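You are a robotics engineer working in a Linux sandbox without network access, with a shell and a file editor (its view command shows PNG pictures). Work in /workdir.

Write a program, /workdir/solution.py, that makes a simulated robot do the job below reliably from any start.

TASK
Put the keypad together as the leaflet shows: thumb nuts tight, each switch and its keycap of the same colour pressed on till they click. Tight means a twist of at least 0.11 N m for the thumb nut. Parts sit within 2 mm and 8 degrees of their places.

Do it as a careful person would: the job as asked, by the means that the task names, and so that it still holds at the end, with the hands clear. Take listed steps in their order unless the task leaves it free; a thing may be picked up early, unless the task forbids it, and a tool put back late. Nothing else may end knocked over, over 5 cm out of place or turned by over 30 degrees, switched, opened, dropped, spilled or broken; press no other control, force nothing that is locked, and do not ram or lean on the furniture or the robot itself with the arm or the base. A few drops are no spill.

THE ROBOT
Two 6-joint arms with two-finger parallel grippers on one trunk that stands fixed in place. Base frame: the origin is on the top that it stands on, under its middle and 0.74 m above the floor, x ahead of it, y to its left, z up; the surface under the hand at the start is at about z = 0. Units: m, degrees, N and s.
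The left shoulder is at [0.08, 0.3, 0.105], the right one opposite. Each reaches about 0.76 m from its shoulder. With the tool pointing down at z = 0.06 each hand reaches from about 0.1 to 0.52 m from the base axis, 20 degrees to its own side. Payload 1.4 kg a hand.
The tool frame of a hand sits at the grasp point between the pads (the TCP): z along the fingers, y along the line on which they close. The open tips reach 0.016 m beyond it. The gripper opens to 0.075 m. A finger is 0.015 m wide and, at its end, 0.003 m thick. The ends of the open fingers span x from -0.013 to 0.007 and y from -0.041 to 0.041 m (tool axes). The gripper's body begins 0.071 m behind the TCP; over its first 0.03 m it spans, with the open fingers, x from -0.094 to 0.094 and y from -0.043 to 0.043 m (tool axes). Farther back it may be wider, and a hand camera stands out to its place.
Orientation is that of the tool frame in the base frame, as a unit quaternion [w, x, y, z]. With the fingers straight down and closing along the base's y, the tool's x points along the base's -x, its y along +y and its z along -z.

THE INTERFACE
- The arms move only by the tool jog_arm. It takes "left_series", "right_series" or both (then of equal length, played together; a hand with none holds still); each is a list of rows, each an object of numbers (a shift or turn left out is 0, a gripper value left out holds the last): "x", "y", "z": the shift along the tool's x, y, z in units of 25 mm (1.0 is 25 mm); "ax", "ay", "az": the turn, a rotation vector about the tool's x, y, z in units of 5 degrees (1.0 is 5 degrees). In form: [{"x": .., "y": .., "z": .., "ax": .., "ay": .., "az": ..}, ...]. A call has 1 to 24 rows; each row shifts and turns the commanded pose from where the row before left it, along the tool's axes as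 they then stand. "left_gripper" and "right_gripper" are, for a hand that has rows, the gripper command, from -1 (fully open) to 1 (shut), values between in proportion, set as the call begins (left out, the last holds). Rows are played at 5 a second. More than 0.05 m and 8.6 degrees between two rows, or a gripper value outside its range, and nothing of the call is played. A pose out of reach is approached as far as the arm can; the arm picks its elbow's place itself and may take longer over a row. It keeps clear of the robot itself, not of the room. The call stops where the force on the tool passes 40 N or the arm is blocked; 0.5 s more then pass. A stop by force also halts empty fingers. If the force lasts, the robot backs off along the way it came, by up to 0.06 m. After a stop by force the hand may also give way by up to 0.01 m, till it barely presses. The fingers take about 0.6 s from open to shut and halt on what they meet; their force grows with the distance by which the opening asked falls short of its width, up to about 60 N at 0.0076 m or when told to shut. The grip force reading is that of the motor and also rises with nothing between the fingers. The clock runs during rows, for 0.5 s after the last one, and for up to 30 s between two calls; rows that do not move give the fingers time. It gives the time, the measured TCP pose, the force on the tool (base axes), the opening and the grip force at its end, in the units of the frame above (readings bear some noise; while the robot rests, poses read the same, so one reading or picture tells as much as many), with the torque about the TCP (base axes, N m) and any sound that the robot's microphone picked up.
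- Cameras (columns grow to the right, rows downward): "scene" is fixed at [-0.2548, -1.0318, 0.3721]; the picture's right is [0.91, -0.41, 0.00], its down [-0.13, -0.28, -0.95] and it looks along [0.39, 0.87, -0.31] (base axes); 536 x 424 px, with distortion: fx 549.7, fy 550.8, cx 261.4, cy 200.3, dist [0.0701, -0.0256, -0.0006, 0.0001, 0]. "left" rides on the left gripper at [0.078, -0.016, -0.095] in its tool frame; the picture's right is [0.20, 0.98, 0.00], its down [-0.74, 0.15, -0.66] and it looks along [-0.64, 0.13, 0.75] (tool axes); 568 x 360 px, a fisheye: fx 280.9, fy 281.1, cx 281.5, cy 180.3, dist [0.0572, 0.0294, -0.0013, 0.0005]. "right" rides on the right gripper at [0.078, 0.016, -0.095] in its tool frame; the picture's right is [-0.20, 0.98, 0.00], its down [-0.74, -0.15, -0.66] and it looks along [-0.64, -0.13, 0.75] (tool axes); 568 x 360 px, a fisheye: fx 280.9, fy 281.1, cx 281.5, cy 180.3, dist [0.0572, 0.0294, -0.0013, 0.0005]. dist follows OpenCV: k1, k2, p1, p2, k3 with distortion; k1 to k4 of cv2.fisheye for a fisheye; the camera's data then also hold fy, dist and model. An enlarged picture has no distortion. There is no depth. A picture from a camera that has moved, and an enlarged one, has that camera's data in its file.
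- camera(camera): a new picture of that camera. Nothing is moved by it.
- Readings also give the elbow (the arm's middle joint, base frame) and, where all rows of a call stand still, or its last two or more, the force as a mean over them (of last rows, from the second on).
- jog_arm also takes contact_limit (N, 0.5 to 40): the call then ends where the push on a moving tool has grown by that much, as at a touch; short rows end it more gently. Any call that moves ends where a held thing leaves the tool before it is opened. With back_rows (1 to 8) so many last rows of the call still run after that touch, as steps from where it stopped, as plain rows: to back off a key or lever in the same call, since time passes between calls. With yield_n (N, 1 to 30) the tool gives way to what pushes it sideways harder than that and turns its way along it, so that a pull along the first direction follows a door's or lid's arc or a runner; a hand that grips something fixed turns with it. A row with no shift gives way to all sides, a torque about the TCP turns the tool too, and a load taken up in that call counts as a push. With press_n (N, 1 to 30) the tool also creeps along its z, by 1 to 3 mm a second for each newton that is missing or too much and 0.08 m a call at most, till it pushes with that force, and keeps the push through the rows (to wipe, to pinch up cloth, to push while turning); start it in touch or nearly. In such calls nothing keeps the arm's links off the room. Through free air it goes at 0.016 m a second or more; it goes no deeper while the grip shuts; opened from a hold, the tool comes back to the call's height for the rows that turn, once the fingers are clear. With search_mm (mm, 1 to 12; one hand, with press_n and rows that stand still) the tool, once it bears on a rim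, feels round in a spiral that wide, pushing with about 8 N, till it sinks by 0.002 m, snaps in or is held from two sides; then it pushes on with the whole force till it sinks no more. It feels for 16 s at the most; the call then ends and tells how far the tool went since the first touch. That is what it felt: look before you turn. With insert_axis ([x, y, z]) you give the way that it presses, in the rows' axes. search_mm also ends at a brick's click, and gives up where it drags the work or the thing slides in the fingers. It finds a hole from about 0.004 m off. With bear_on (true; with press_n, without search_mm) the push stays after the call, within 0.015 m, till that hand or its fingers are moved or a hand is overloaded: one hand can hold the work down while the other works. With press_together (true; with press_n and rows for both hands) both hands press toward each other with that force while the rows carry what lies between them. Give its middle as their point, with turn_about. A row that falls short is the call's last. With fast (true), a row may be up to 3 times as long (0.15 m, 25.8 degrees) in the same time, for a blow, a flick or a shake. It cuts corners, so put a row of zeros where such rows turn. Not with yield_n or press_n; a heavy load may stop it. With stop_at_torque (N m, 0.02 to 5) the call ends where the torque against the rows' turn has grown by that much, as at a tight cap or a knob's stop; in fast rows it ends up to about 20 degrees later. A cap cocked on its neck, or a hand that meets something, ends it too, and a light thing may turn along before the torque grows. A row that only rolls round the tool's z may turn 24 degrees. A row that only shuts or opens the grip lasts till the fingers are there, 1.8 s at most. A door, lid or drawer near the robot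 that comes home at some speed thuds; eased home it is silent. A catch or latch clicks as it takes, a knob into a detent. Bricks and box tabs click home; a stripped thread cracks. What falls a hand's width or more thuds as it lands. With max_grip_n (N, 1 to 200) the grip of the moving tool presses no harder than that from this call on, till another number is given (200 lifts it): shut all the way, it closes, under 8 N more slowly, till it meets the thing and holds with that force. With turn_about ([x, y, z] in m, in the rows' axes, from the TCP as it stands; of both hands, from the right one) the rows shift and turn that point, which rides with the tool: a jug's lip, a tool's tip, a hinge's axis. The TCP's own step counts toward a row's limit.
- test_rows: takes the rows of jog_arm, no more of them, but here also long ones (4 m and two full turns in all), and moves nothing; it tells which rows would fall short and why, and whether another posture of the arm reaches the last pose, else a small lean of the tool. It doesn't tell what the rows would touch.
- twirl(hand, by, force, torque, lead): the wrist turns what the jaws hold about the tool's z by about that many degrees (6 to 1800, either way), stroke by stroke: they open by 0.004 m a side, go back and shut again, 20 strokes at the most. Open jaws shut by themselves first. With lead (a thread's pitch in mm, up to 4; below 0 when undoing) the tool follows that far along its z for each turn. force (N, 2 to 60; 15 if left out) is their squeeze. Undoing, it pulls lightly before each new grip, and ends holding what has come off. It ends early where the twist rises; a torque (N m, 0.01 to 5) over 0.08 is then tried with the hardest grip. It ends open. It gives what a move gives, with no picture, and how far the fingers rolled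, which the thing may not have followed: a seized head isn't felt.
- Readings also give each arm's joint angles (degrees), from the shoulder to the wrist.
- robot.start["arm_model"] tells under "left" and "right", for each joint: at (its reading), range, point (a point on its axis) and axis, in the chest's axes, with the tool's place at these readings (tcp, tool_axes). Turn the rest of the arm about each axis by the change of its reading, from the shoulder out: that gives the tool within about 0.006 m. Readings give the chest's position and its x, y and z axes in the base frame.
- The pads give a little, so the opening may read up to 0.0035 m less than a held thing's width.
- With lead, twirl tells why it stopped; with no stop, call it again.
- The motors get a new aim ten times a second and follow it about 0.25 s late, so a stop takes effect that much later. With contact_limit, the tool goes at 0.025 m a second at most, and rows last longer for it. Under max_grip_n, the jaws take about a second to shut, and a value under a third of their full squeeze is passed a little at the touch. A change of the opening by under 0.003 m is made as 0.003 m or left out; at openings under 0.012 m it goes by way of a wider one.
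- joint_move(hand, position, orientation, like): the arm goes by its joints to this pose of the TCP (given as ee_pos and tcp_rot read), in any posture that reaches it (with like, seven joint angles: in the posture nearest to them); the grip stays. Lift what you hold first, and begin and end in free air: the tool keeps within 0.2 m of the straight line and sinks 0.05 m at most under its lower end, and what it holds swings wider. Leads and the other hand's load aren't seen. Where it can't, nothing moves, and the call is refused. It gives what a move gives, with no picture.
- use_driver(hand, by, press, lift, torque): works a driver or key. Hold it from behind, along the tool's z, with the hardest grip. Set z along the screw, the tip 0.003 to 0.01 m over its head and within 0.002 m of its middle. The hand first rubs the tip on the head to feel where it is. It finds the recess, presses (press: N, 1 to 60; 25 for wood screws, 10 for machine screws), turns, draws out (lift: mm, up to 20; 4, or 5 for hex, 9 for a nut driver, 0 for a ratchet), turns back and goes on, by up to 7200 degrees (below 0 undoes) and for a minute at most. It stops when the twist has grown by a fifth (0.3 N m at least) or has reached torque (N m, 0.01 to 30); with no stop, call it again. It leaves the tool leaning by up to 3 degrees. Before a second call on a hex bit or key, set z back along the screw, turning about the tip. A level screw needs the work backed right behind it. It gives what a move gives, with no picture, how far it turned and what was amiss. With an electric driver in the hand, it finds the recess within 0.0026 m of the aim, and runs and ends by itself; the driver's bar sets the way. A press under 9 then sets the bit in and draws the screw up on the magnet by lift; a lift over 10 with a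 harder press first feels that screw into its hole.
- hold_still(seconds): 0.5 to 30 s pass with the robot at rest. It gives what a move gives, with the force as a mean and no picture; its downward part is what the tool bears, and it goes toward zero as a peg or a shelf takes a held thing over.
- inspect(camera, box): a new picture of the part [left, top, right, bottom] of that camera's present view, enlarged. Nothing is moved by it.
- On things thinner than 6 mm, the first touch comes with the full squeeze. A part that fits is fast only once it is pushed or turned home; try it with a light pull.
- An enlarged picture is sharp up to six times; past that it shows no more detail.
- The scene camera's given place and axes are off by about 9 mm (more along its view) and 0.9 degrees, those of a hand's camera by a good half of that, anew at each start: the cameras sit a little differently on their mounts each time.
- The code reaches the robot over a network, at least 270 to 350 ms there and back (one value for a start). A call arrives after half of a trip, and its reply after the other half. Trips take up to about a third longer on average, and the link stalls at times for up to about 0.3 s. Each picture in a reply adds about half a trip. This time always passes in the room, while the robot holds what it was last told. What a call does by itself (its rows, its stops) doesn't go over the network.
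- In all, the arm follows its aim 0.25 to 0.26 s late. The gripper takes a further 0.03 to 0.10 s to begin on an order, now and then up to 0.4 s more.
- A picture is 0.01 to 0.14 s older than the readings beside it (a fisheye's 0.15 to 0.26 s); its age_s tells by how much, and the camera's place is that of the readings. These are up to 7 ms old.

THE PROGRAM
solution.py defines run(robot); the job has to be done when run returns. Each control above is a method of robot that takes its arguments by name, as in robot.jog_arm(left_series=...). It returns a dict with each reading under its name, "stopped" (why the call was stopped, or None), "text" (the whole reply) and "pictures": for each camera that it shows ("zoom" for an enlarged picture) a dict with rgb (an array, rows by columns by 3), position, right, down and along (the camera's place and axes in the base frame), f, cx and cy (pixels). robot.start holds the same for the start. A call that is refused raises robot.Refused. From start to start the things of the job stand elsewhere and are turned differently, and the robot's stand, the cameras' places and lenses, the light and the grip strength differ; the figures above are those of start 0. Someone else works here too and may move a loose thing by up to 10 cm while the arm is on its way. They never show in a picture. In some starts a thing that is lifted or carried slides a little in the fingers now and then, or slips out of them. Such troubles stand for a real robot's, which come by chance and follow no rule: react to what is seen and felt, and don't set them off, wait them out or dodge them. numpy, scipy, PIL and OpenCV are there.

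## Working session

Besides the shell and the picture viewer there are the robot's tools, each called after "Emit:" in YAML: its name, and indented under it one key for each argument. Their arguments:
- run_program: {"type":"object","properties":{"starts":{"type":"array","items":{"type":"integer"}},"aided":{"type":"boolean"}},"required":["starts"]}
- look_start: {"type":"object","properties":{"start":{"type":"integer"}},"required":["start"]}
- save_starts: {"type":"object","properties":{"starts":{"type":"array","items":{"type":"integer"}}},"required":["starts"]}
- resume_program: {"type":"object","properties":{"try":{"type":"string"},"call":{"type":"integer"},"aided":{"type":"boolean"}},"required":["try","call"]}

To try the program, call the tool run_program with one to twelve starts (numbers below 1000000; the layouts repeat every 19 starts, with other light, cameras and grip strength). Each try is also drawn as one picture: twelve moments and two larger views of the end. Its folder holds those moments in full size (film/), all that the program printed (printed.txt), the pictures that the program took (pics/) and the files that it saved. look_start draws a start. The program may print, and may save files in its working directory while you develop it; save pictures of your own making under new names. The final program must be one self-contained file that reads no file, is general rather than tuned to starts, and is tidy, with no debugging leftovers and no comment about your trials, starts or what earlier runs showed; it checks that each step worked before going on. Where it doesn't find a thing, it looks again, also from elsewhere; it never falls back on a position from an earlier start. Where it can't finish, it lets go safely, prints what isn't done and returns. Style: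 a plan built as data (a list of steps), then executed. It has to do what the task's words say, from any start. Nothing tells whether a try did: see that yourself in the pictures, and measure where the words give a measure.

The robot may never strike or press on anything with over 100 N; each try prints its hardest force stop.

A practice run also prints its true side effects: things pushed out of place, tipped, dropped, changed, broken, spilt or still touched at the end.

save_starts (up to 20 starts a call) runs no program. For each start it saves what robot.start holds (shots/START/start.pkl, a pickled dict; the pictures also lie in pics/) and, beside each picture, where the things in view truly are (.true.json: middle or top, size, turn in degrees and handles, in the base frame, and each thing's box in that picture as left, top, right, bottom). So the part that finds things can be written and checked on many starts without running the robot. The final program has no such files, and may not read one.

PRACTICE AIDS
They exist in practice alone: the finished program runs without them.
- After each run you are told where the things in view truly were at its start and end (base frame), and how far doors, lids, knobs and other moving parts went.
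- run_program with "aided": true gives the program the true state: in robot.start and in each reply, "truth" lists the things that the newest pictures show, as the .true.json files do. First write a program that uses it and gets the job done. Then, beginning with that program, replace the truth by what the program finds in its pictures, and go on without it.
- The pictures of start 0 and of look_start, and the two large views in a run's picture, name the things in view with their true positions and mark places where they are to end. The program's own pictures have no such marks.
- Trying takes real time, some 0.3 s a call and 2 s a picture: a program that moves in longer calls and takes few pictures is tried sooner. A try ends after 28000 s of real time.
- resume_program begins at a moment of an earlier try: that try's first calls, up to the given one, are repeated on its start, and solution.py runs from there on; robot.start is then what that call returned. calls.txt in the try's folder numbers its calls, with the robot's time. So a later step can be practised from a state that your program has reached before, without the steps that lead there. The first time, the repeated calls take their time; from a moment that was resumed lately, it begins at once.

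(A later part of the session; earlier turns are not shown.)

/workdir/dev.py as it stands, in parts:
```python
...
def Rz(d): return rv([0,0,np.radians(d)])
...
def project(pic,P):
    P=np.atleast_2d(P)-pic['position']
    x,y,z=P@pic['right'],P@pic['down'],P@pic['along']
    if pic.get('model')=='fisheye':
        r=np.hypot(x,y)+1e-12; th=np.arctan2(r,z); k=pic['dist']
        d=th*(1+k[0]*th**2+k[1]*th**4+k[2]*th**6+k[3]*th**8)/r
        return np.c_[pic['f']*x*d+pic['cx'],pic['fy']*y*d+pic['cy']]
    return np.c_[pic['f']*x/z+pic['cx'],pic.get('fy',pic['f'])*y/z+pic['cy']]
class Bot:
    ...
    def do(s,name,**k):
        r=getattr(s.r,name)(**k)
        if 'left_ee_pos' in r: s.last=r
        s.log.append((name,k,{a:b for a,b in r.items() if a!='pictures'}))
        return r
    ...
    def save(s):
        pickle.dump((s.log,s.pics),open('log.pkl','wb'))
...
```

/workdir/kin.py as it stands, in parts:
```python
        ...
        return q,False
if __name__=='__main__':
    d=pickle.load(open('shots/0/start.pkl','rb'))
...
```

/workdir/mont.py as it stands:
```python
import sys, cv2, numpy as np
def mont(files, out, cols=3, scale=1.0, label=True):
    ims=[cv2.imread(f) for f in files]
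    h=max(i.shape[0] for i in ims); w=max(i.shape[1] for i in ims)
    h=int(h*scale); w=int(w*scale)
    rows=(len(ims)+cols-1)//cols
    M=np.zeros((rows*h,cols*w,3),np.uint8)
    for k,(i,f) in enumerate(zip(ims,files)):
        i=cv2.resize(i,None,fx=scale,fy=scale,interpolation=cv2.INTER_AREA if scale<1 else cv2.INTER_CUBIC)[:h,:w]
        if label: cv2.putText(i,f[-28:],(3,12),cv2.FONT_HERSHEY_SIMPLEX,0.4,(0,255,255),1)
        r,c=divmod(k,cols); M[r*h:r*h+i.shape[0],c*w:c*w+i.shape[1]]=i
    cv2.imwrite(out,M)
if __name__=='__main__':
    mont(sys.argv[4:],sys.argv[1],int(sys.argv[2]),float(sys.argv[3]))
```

View /workdir/v/a.png

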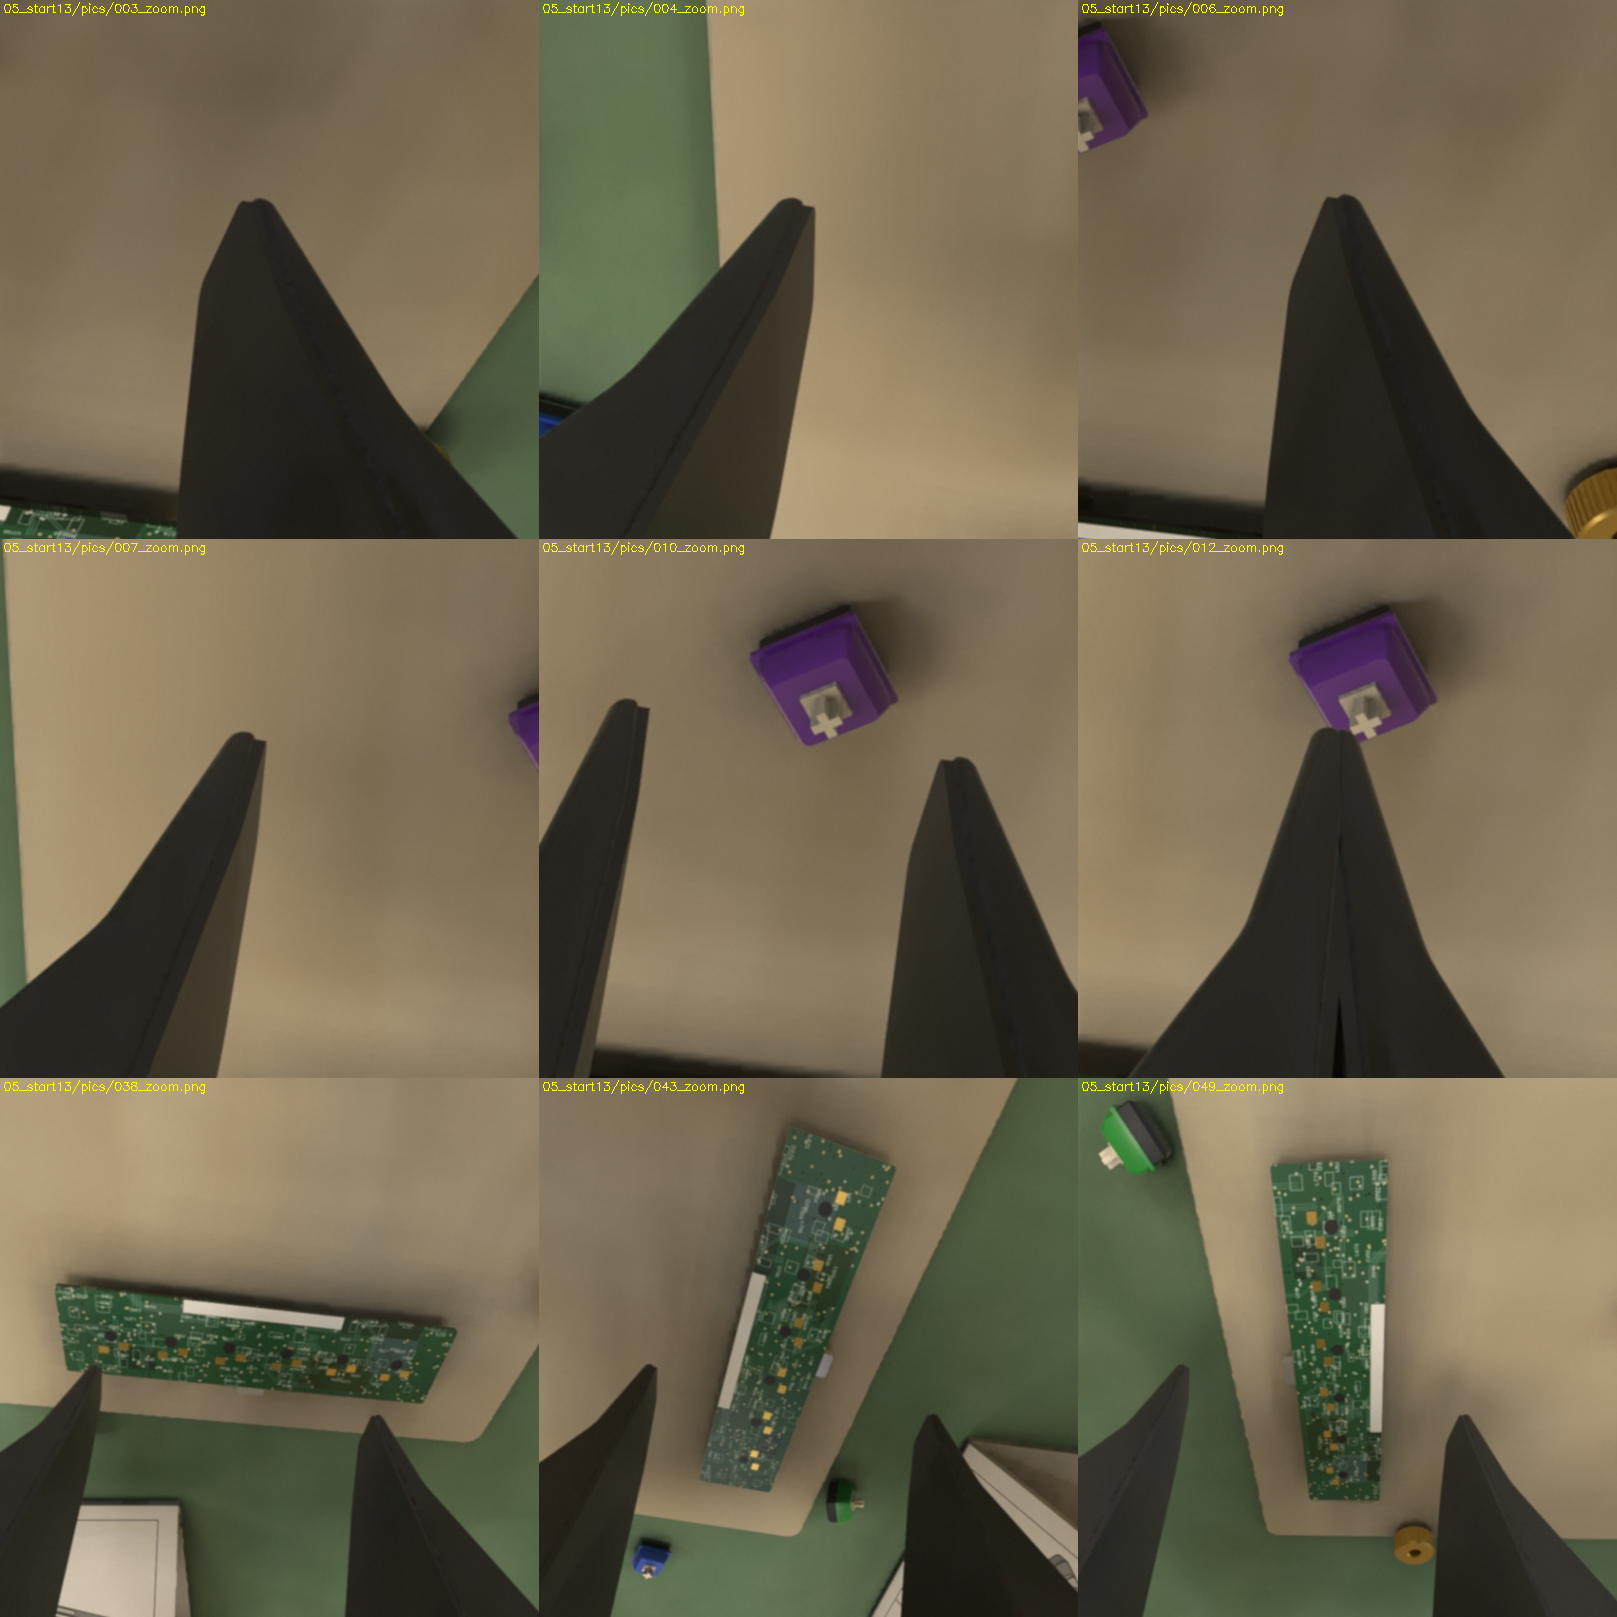

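View /workdir/v/b.png

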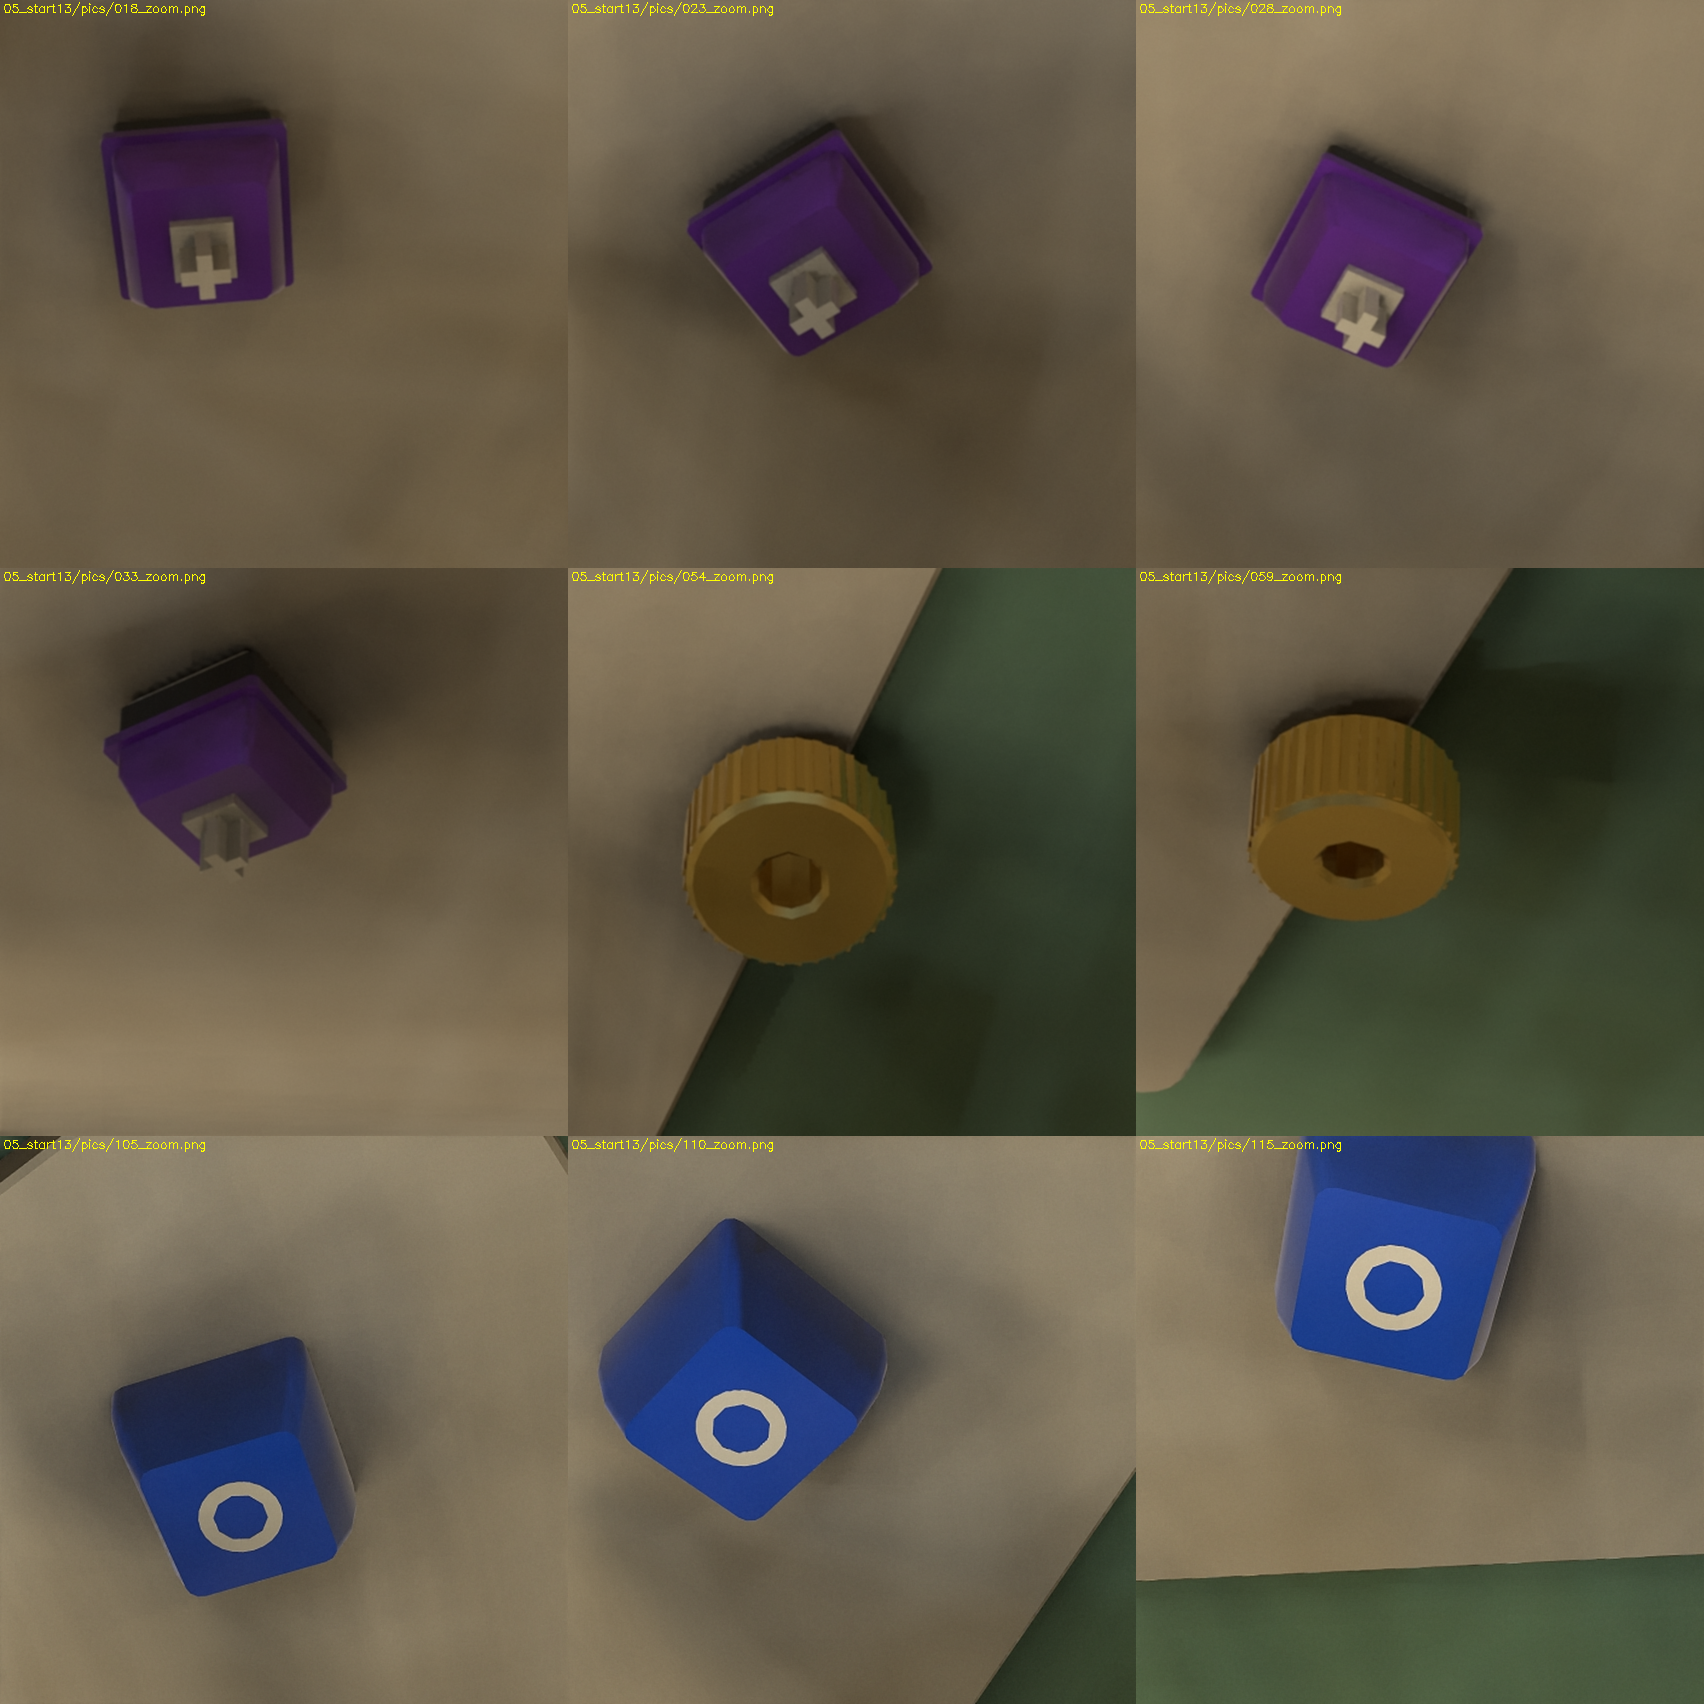

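View /workdir/v/c.png

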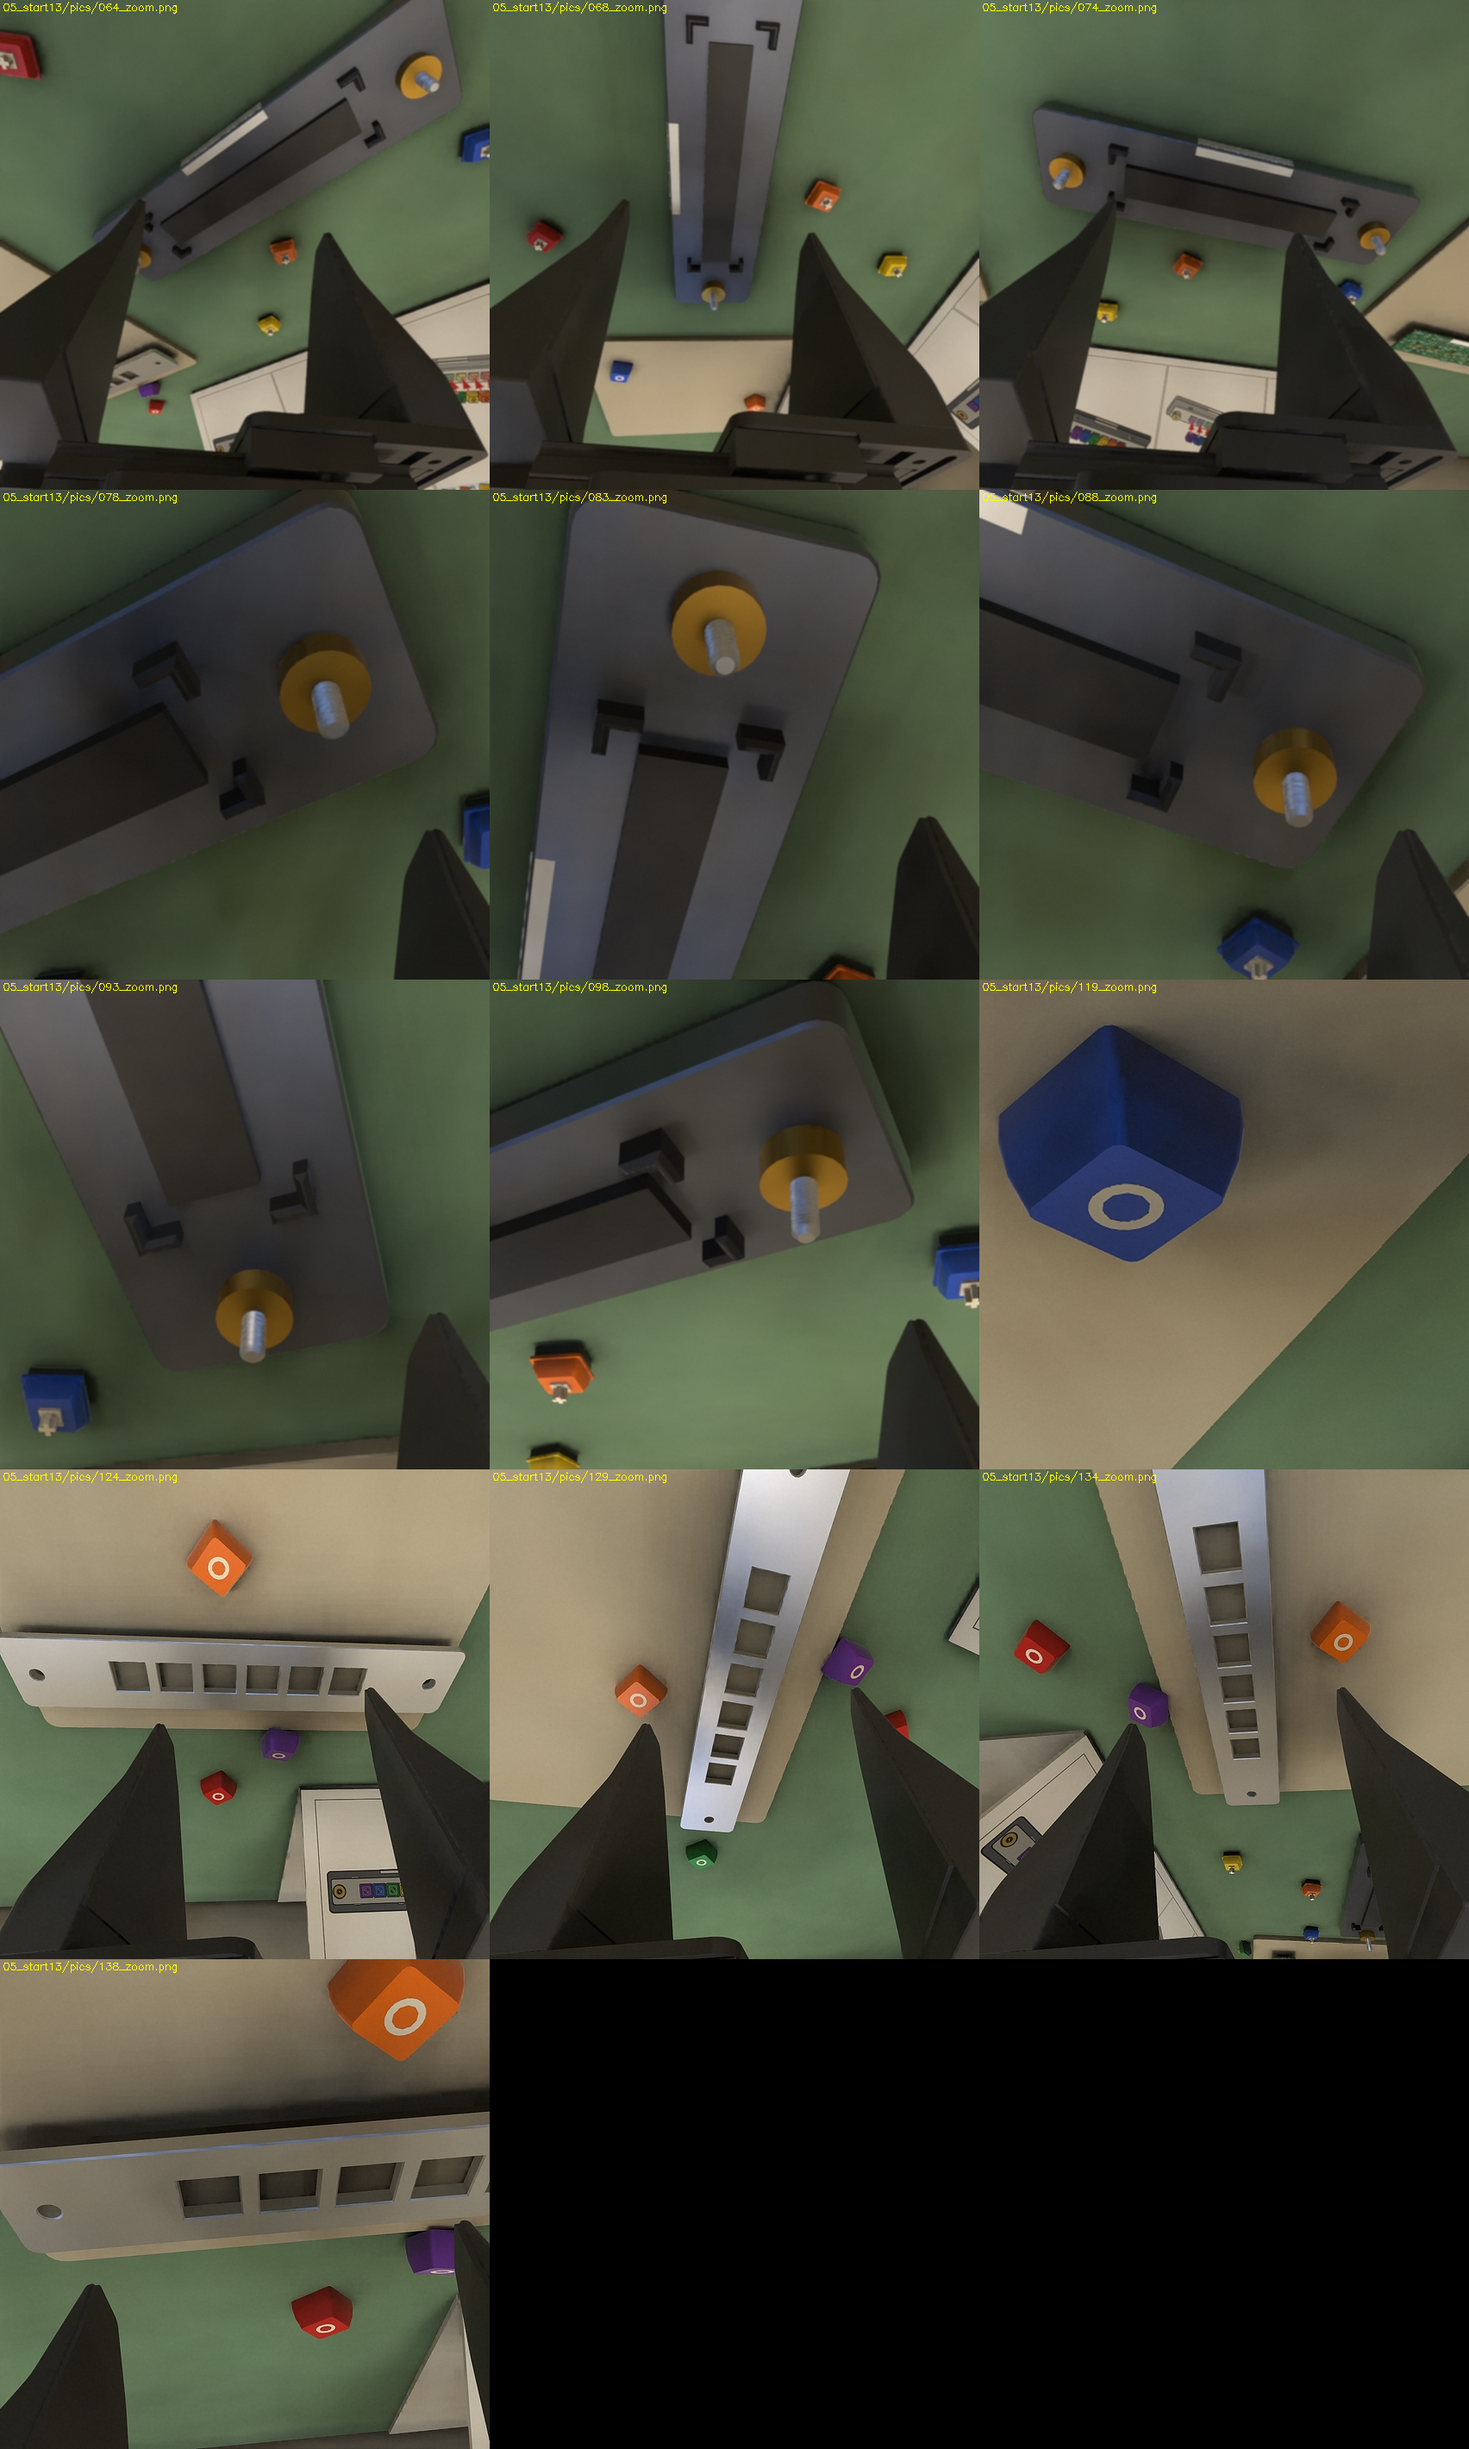

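```bash
cd /workdir; python3 - <<'EOF'
import json,pickle,numpy as np
for s in range(19):
    T={}
    for c in ['scene','left','right']:
        for t in json.load(open(f'shots/{s}/pics/000_{c}.true.json'))['things']:
            k=t['name']
            if k=='thumb nut': k+=str(t['centre'][:2])
            T[k]=t
    out=[]
    for k,t in T.items():
        c=np.array(t['centre']); r=min(np.hypot(c[0]-0.06,c[1]-0.3),np.hypot(c[0]-0.06,c[1]+0.3))
        if t['tilt']>0: out.append(f"TILT {t['name']} {t['centre']} tilt {t['tilt']} size {t['size']} r={r:.3f}")
        elif r>0.45 or r<0.17: out.append(f"{t['name']} r={r:.3f}")
    print(s,len(T),'; '.join(out))
print({k for t in T.values() for k in t})
EOF
```

```text
0 16 thumb nut r=0.169; yellow keycap r=0.170; green keycap r=0.148
1 16 thumb nut r=0.155; green switch r=0.539; green keycap r=0.509
2 16 TILT yellow switch [0.159, 0.279, 0.006] tilt 114 size [0.016, 0.016, 0.016] r=0.101; red keycap r=0.463; green keycap r=0.149; TILT blue keycap [0.132, -0.122, 0.01] tilt 19 size [0.018, 0.018, 0.012] r=0.192
3 16 thumb nut r=0.122; green switch r=0.129; blue switch r=0.450; TILT red keycap [0.149, -0.021, 0.009] tilt 30 size [0.018, 0.018, 0.012] r=0.293; orange keycap r=0.472
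4 16 switch plate r=0.475; thumb nut r=0.157; TILT purple switch [0.406, 0.331, 0.006] tilt 114 size [0.016, 0.016, 0.016] r=0.347; yellow keycap r=0.576; blue keycap r=0.501; purple keycap r=0.124
5 16 switch plate r=0.480; thumb nut r=0.470; TILT thumb nut [0.356, -0.132, 0.008] tilt 90 size [0.018, 0.018, 0.012] r=0.340; TILT red keycap [0.499, -0.012, 0.009] tilt 18 size [0.018, 0.018, 0.012] r=0.525; yellow keycap r=0.574
6 16 switch plate r=0.460; thumb nut r=0.489
7 16 orange switch r=0.134; yellow switch r=0.168; blue switch r=0.515; purple switch r=0.457; red keycap r=0.111
8 16 TILT thumb nut [0.301, 0.263, 0.008] tilt 90 size [0.018, 0.018, 0.012] r=0.244; TILT thumb nut [0.341, -0.427, 0.007] tilt 16 size [0.018, 0.018, 0.012] r=0.308; red keycap r=0.476; TILT blue keycap [0.497, -0.344, 0.009] tilt 22 size [0.018, 0.018, 0.012] r=0.439
9 16 thumb nut r=0.156; orange switch r=0.460; yellow switch r=0.168; red keycap r=0.149; purple keycap r=0.473
10 16 TILT red switch [0.412, 0.199, 0.006] tilt 114 size [0.016, 0.016, 0.016] r=0.366; orange switch r=0.133; TILT blue switch [0.323, 0.211, 0.008] tilt 76 size [0.016, 0.016, 0.016] r=0.278; purple switch r=0.105; red keycap r=0.147
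11 16 blue switch r=0.498; purple switch r=0.112; red keycap r=0.461
12 16 circuit board r=0.477; TILT red switch [0.218, 0.475, 0.008] tilt 76 size [0.016, 0.016, 0.016] r=0.236; blue switch r=0.606; yellow keycap r=0.128; blue keycap r=0.151
13 16 thumb nut r=0.155; yellow switch r=0.497; TILT green switch [0.489, 0.201, 0.008] tilt 76 size [0.016, 0.016, 0.016] r=0.440; red keycap r=0.487
14 16 circuit board r=0.475; thumb nut r=0.110; yellow keycap r=0.114; TILT blue keycap [0.506, -0.408, 0.01] tilt 27 size [0.018, 0.018, 0.012] r=0.459
15 16 TILT red switch [0.453, 0.334, 0.008] tilt 76 size [0.016, 0.016, 0.016] r=0.394; TILT blue switch [0.372, 0.379, 0.007] tilt 110 size [0.016, 0.016, 0.016] r=0.322; purple switch r=0.103
16 16 orange switch r=0.534; yellow switch r=0.519; green switch r=0.140; TILT blue switch [0.428, 0.198, 0.008] tilt 76 size [0.016, 0.016, 0.016] r=0.382
17 16 switch plate r=0.489; green switch r=0.566
18 16 green switch r=0.082; blue switch r=0.458; TILT red keycap [0.491, -0.261, 0.01] tilt 25 size [0.018, 0.018, 0.012] r=0.433; TILT orange keycap [0.234, -0.316, 0.011] tilt 27 size [0.018, 0.018, 0.012] r=0.175
{'tilt', 'name', 'yaw', 'size', 'foot_top_z', 'box', 'centre'}
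```

```bash
cd /workdir; cat > rect.py <<'EOF'
import json,cv2,numpy as np
from dev import *
def load(f):
    p=json.load(open(f+'.json')); p={k:(np.array(v) if isinstance(v,list) else v) for k,v in p.items()}
    p['rgb']=cv2.imread(f+'.png')[:,:,::-1].copy(); return p
def rect(pic,c,yaw,z,W,H,s=7,grid=True):
    u,v=np.meshgrid((np.arange(int(W*s))-W*s/2)/s,-(np.arange(int(H*s))-H*s/2)/s)
    P=np.stack([u.ravel()/1e3,v.ravel()/1e3,0*u.ravel()],1)@Rz(yaw).T+[c[0],c[1],z]
    m=project(pic,P).astype(np.float32).reshape(*u.shape,2)
    im=cv2.remap(pic['rgb'][:,:,::-1].copy(),m,None,cv2.INTER_CUBIC)
    if grid:
        for x in range(-int(W/2)//10*10,int(W/2),10):
            X=int(x*s+W*s/2); cv2.line(im,(X,0),(X,8),(0,255,255),1); cv2.putText(im,str(x),(X-8,20),0,0.35,(0,255,255))
        for y in range(-int(H/2)//10*10,int(H/2),10):
            Y=int(-y*s+H*s/2); cv2.line(im,(0,Y),(8,Y),(0,255,255),1); cv2.putText(im,str(y),(10,Y+4),0,0.35,(0,255,255))
    return im
if __name__=='__main__':
    d='runs/002_start12/pics/'
    a=rect(load(d+'005_zoom'),[0.322,0.235],178,0.008,240,90)
    b=rect(load(d+'006_zoom'),[0.45,0.08],-90,0.018,240,70)
    c=rect(load(d+'007_zoom'),[0.425,0.607],-82,0.0125,240,70)
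    cv2.imwrite('v/a.png',np.vstack([a,b,c]))
EOF
python3 rect.py
cat > solution.py <<'EOF'
import sys; sys.path.insert(0,'/workdir')
from dev import *
def run(robot):
    b=Bot(robot); sc=robot.start['pictures']['scene']
    for t in robot.start['truth']:
        if t['name'] in ('keypad case','switch plate','circuit board','thumb nut') or t['tilt']>0 or 'green' in t['name']:
            L=t['size'][0]
            for off in ((-0.055,0.055) if L>0.15 else (0,)):
                u=project(sc,np.array(t['centre'])+Rz(t['yaw'])@[off,0,0])[0]
                u=np.clip(u,[45,36],[536-45,424-36])
                r=b.do('inspect',camera='scene',box=[int(u[0]-44),int(u[1]-35),int(u[0]+44),int(u[1]+35)])
                p=r['pictures']['zoom']; p['tag']=t['name']; b.pics.append(p)
    b.save()
EOF
```

```text
(no output)
```

Emit:
run_program:
  starts: [8]
  aided: true

```text
start 8: the program ran to its end; ended at 5 s after 10 calls; force stops 0; side effects: none; picture: runs/006_start8/film.png
truly, at the start (base frame, m): keypad case middle [0.395, -0.024, 0.015], turned -17.0 degrees; circuit board middle [0.462, 0.166, 0.013], turned -85.0 degrees; switch plate middle [0.45, -0.32, 0.016], turned -90.0 degrees; thumb nut middle [0.301, 0.263, 0.008], turned -175.0 degrees; thumb nut middle [0.341, -0.427, 0.007], turned -157.0 degrees; orange switch middle [0.36, -0.188, 0.008], turned 55.0 degrees; yellow switch middle [0.388, -0.131, 0.008], turned 71.0 degrees; green switch middle [0.171, -0.08, 0.008], turned -116.0 degrees; blue switch middle [0.303, 0.127, 0.014], turned -15.0 degrees; purple switch middle [0.276, 0.213, 0.014], turned 20.0 degrees; red keycap middle [0.501, -0.121, 0.006], turned 88.0 degrees; orange keycap middle [0.25, -0.026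, 0.006], turned 4.0 degrees; yellow keycap middle [0.318, -0.128, 0.006], turned -37.0 degrees; green keycap middle [0.397, -0.376, 0.012], turned 95.0 degrees; blue keycap middle [0.497, -0.344, 0.009], turned -101.0 degrees; purple keycap middle [0.231, -0.167, 0.006], turned -37.0 degrees
truly, at the end (base frame, m): keypad case middle [0.395, -0.024, 0.015], turned -17.0 degrees; circuit board middle [0.462, 0.166, 0.013], turned -85.0 degrees; switch plate middle [0.45, -0.32, 0.016], turned -90.0 degrees; thumb nut middle [0.301, 0.263, 0.008], turned -175.0 degrees; thumb nut middle [0.341, -0.427, 0.007], turned -157.0 degrees; orange switch middle [0.36, -0.188, 0.008], turned 55.0 degrees; yellow switch middle [0.388, -0.131, 0.008], turned 71.0 degrees; green switch middle [0.171, -0.08, 0.008], turned -116.0 degrees; blue switch middle [0.303, 0.127, 0.014], turned -15.0 degrees; purple switch middle [0.276, 0.213, 0.014], turned 20.0 degrees; red keycap middle [0.501, -0.121, 0.006], turned 88.0 degrees; orange keycap middle [0.25, -0.026, 0.006], turned 4.0 degrees; yellow keycap middle [0.318, -0.128, 0.006], turned -37.0 degrees; green keycap middle [0.397, -0.376, 0.012], turned 95.0 degrees; blue keycap middle [0.497, -0.344, 0.009], turned -101.0 degrees; purple keycap middle [0.231, -0.167, 0.006], turned -37.0 degrees
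```

View /workdir/v/a.png

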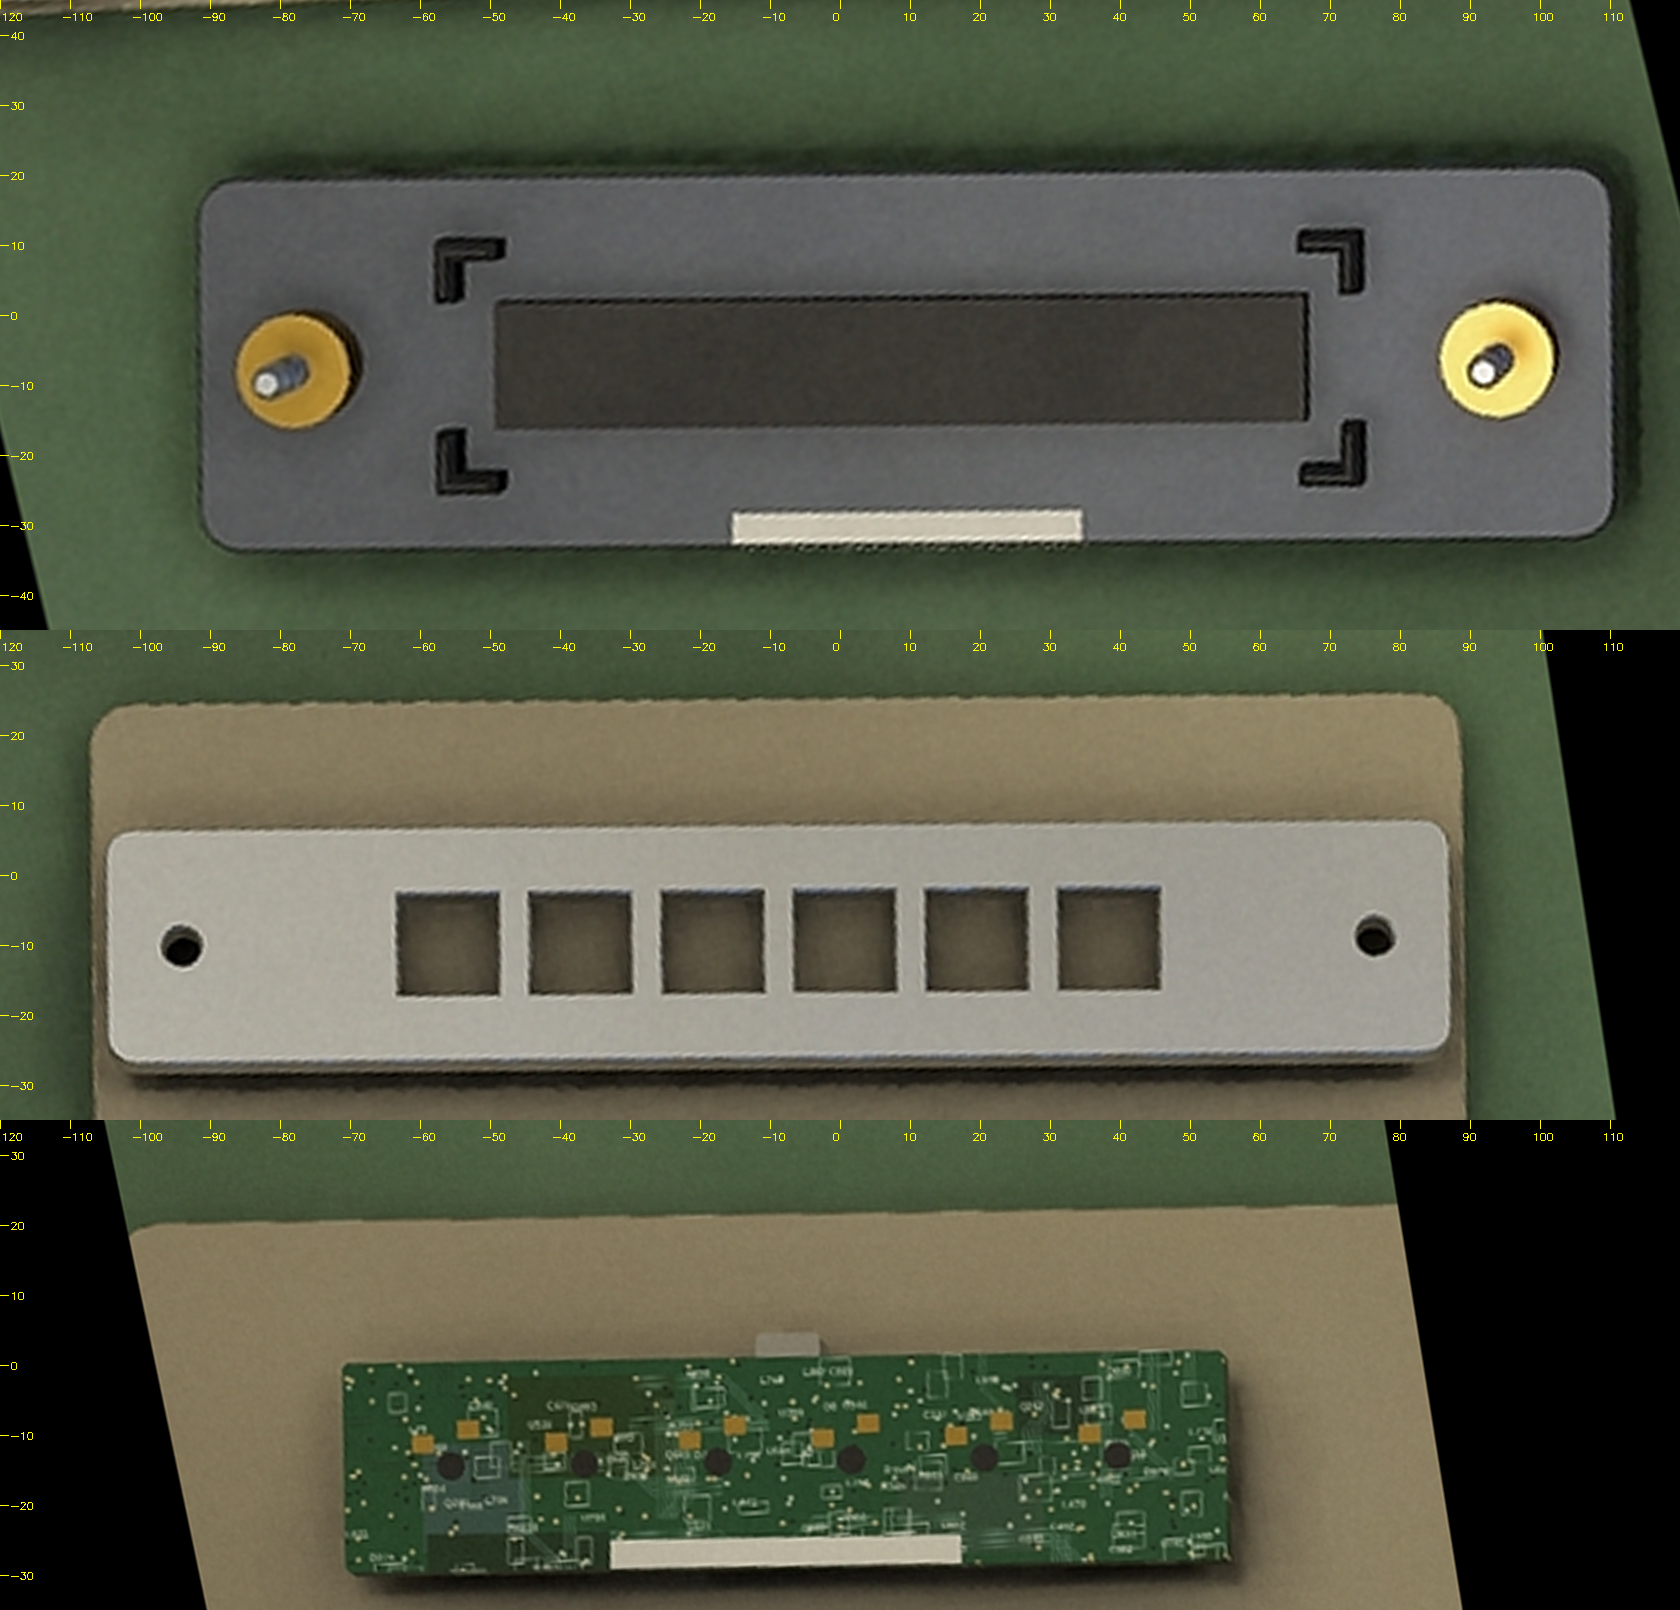

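```bash
cd /workdir; F=($(ls runs/006_start8/pics/*zoom.png)); python3 mont.py v/a.png 3 1 ${F[@]:0:9}
```

```text
(no output)
```

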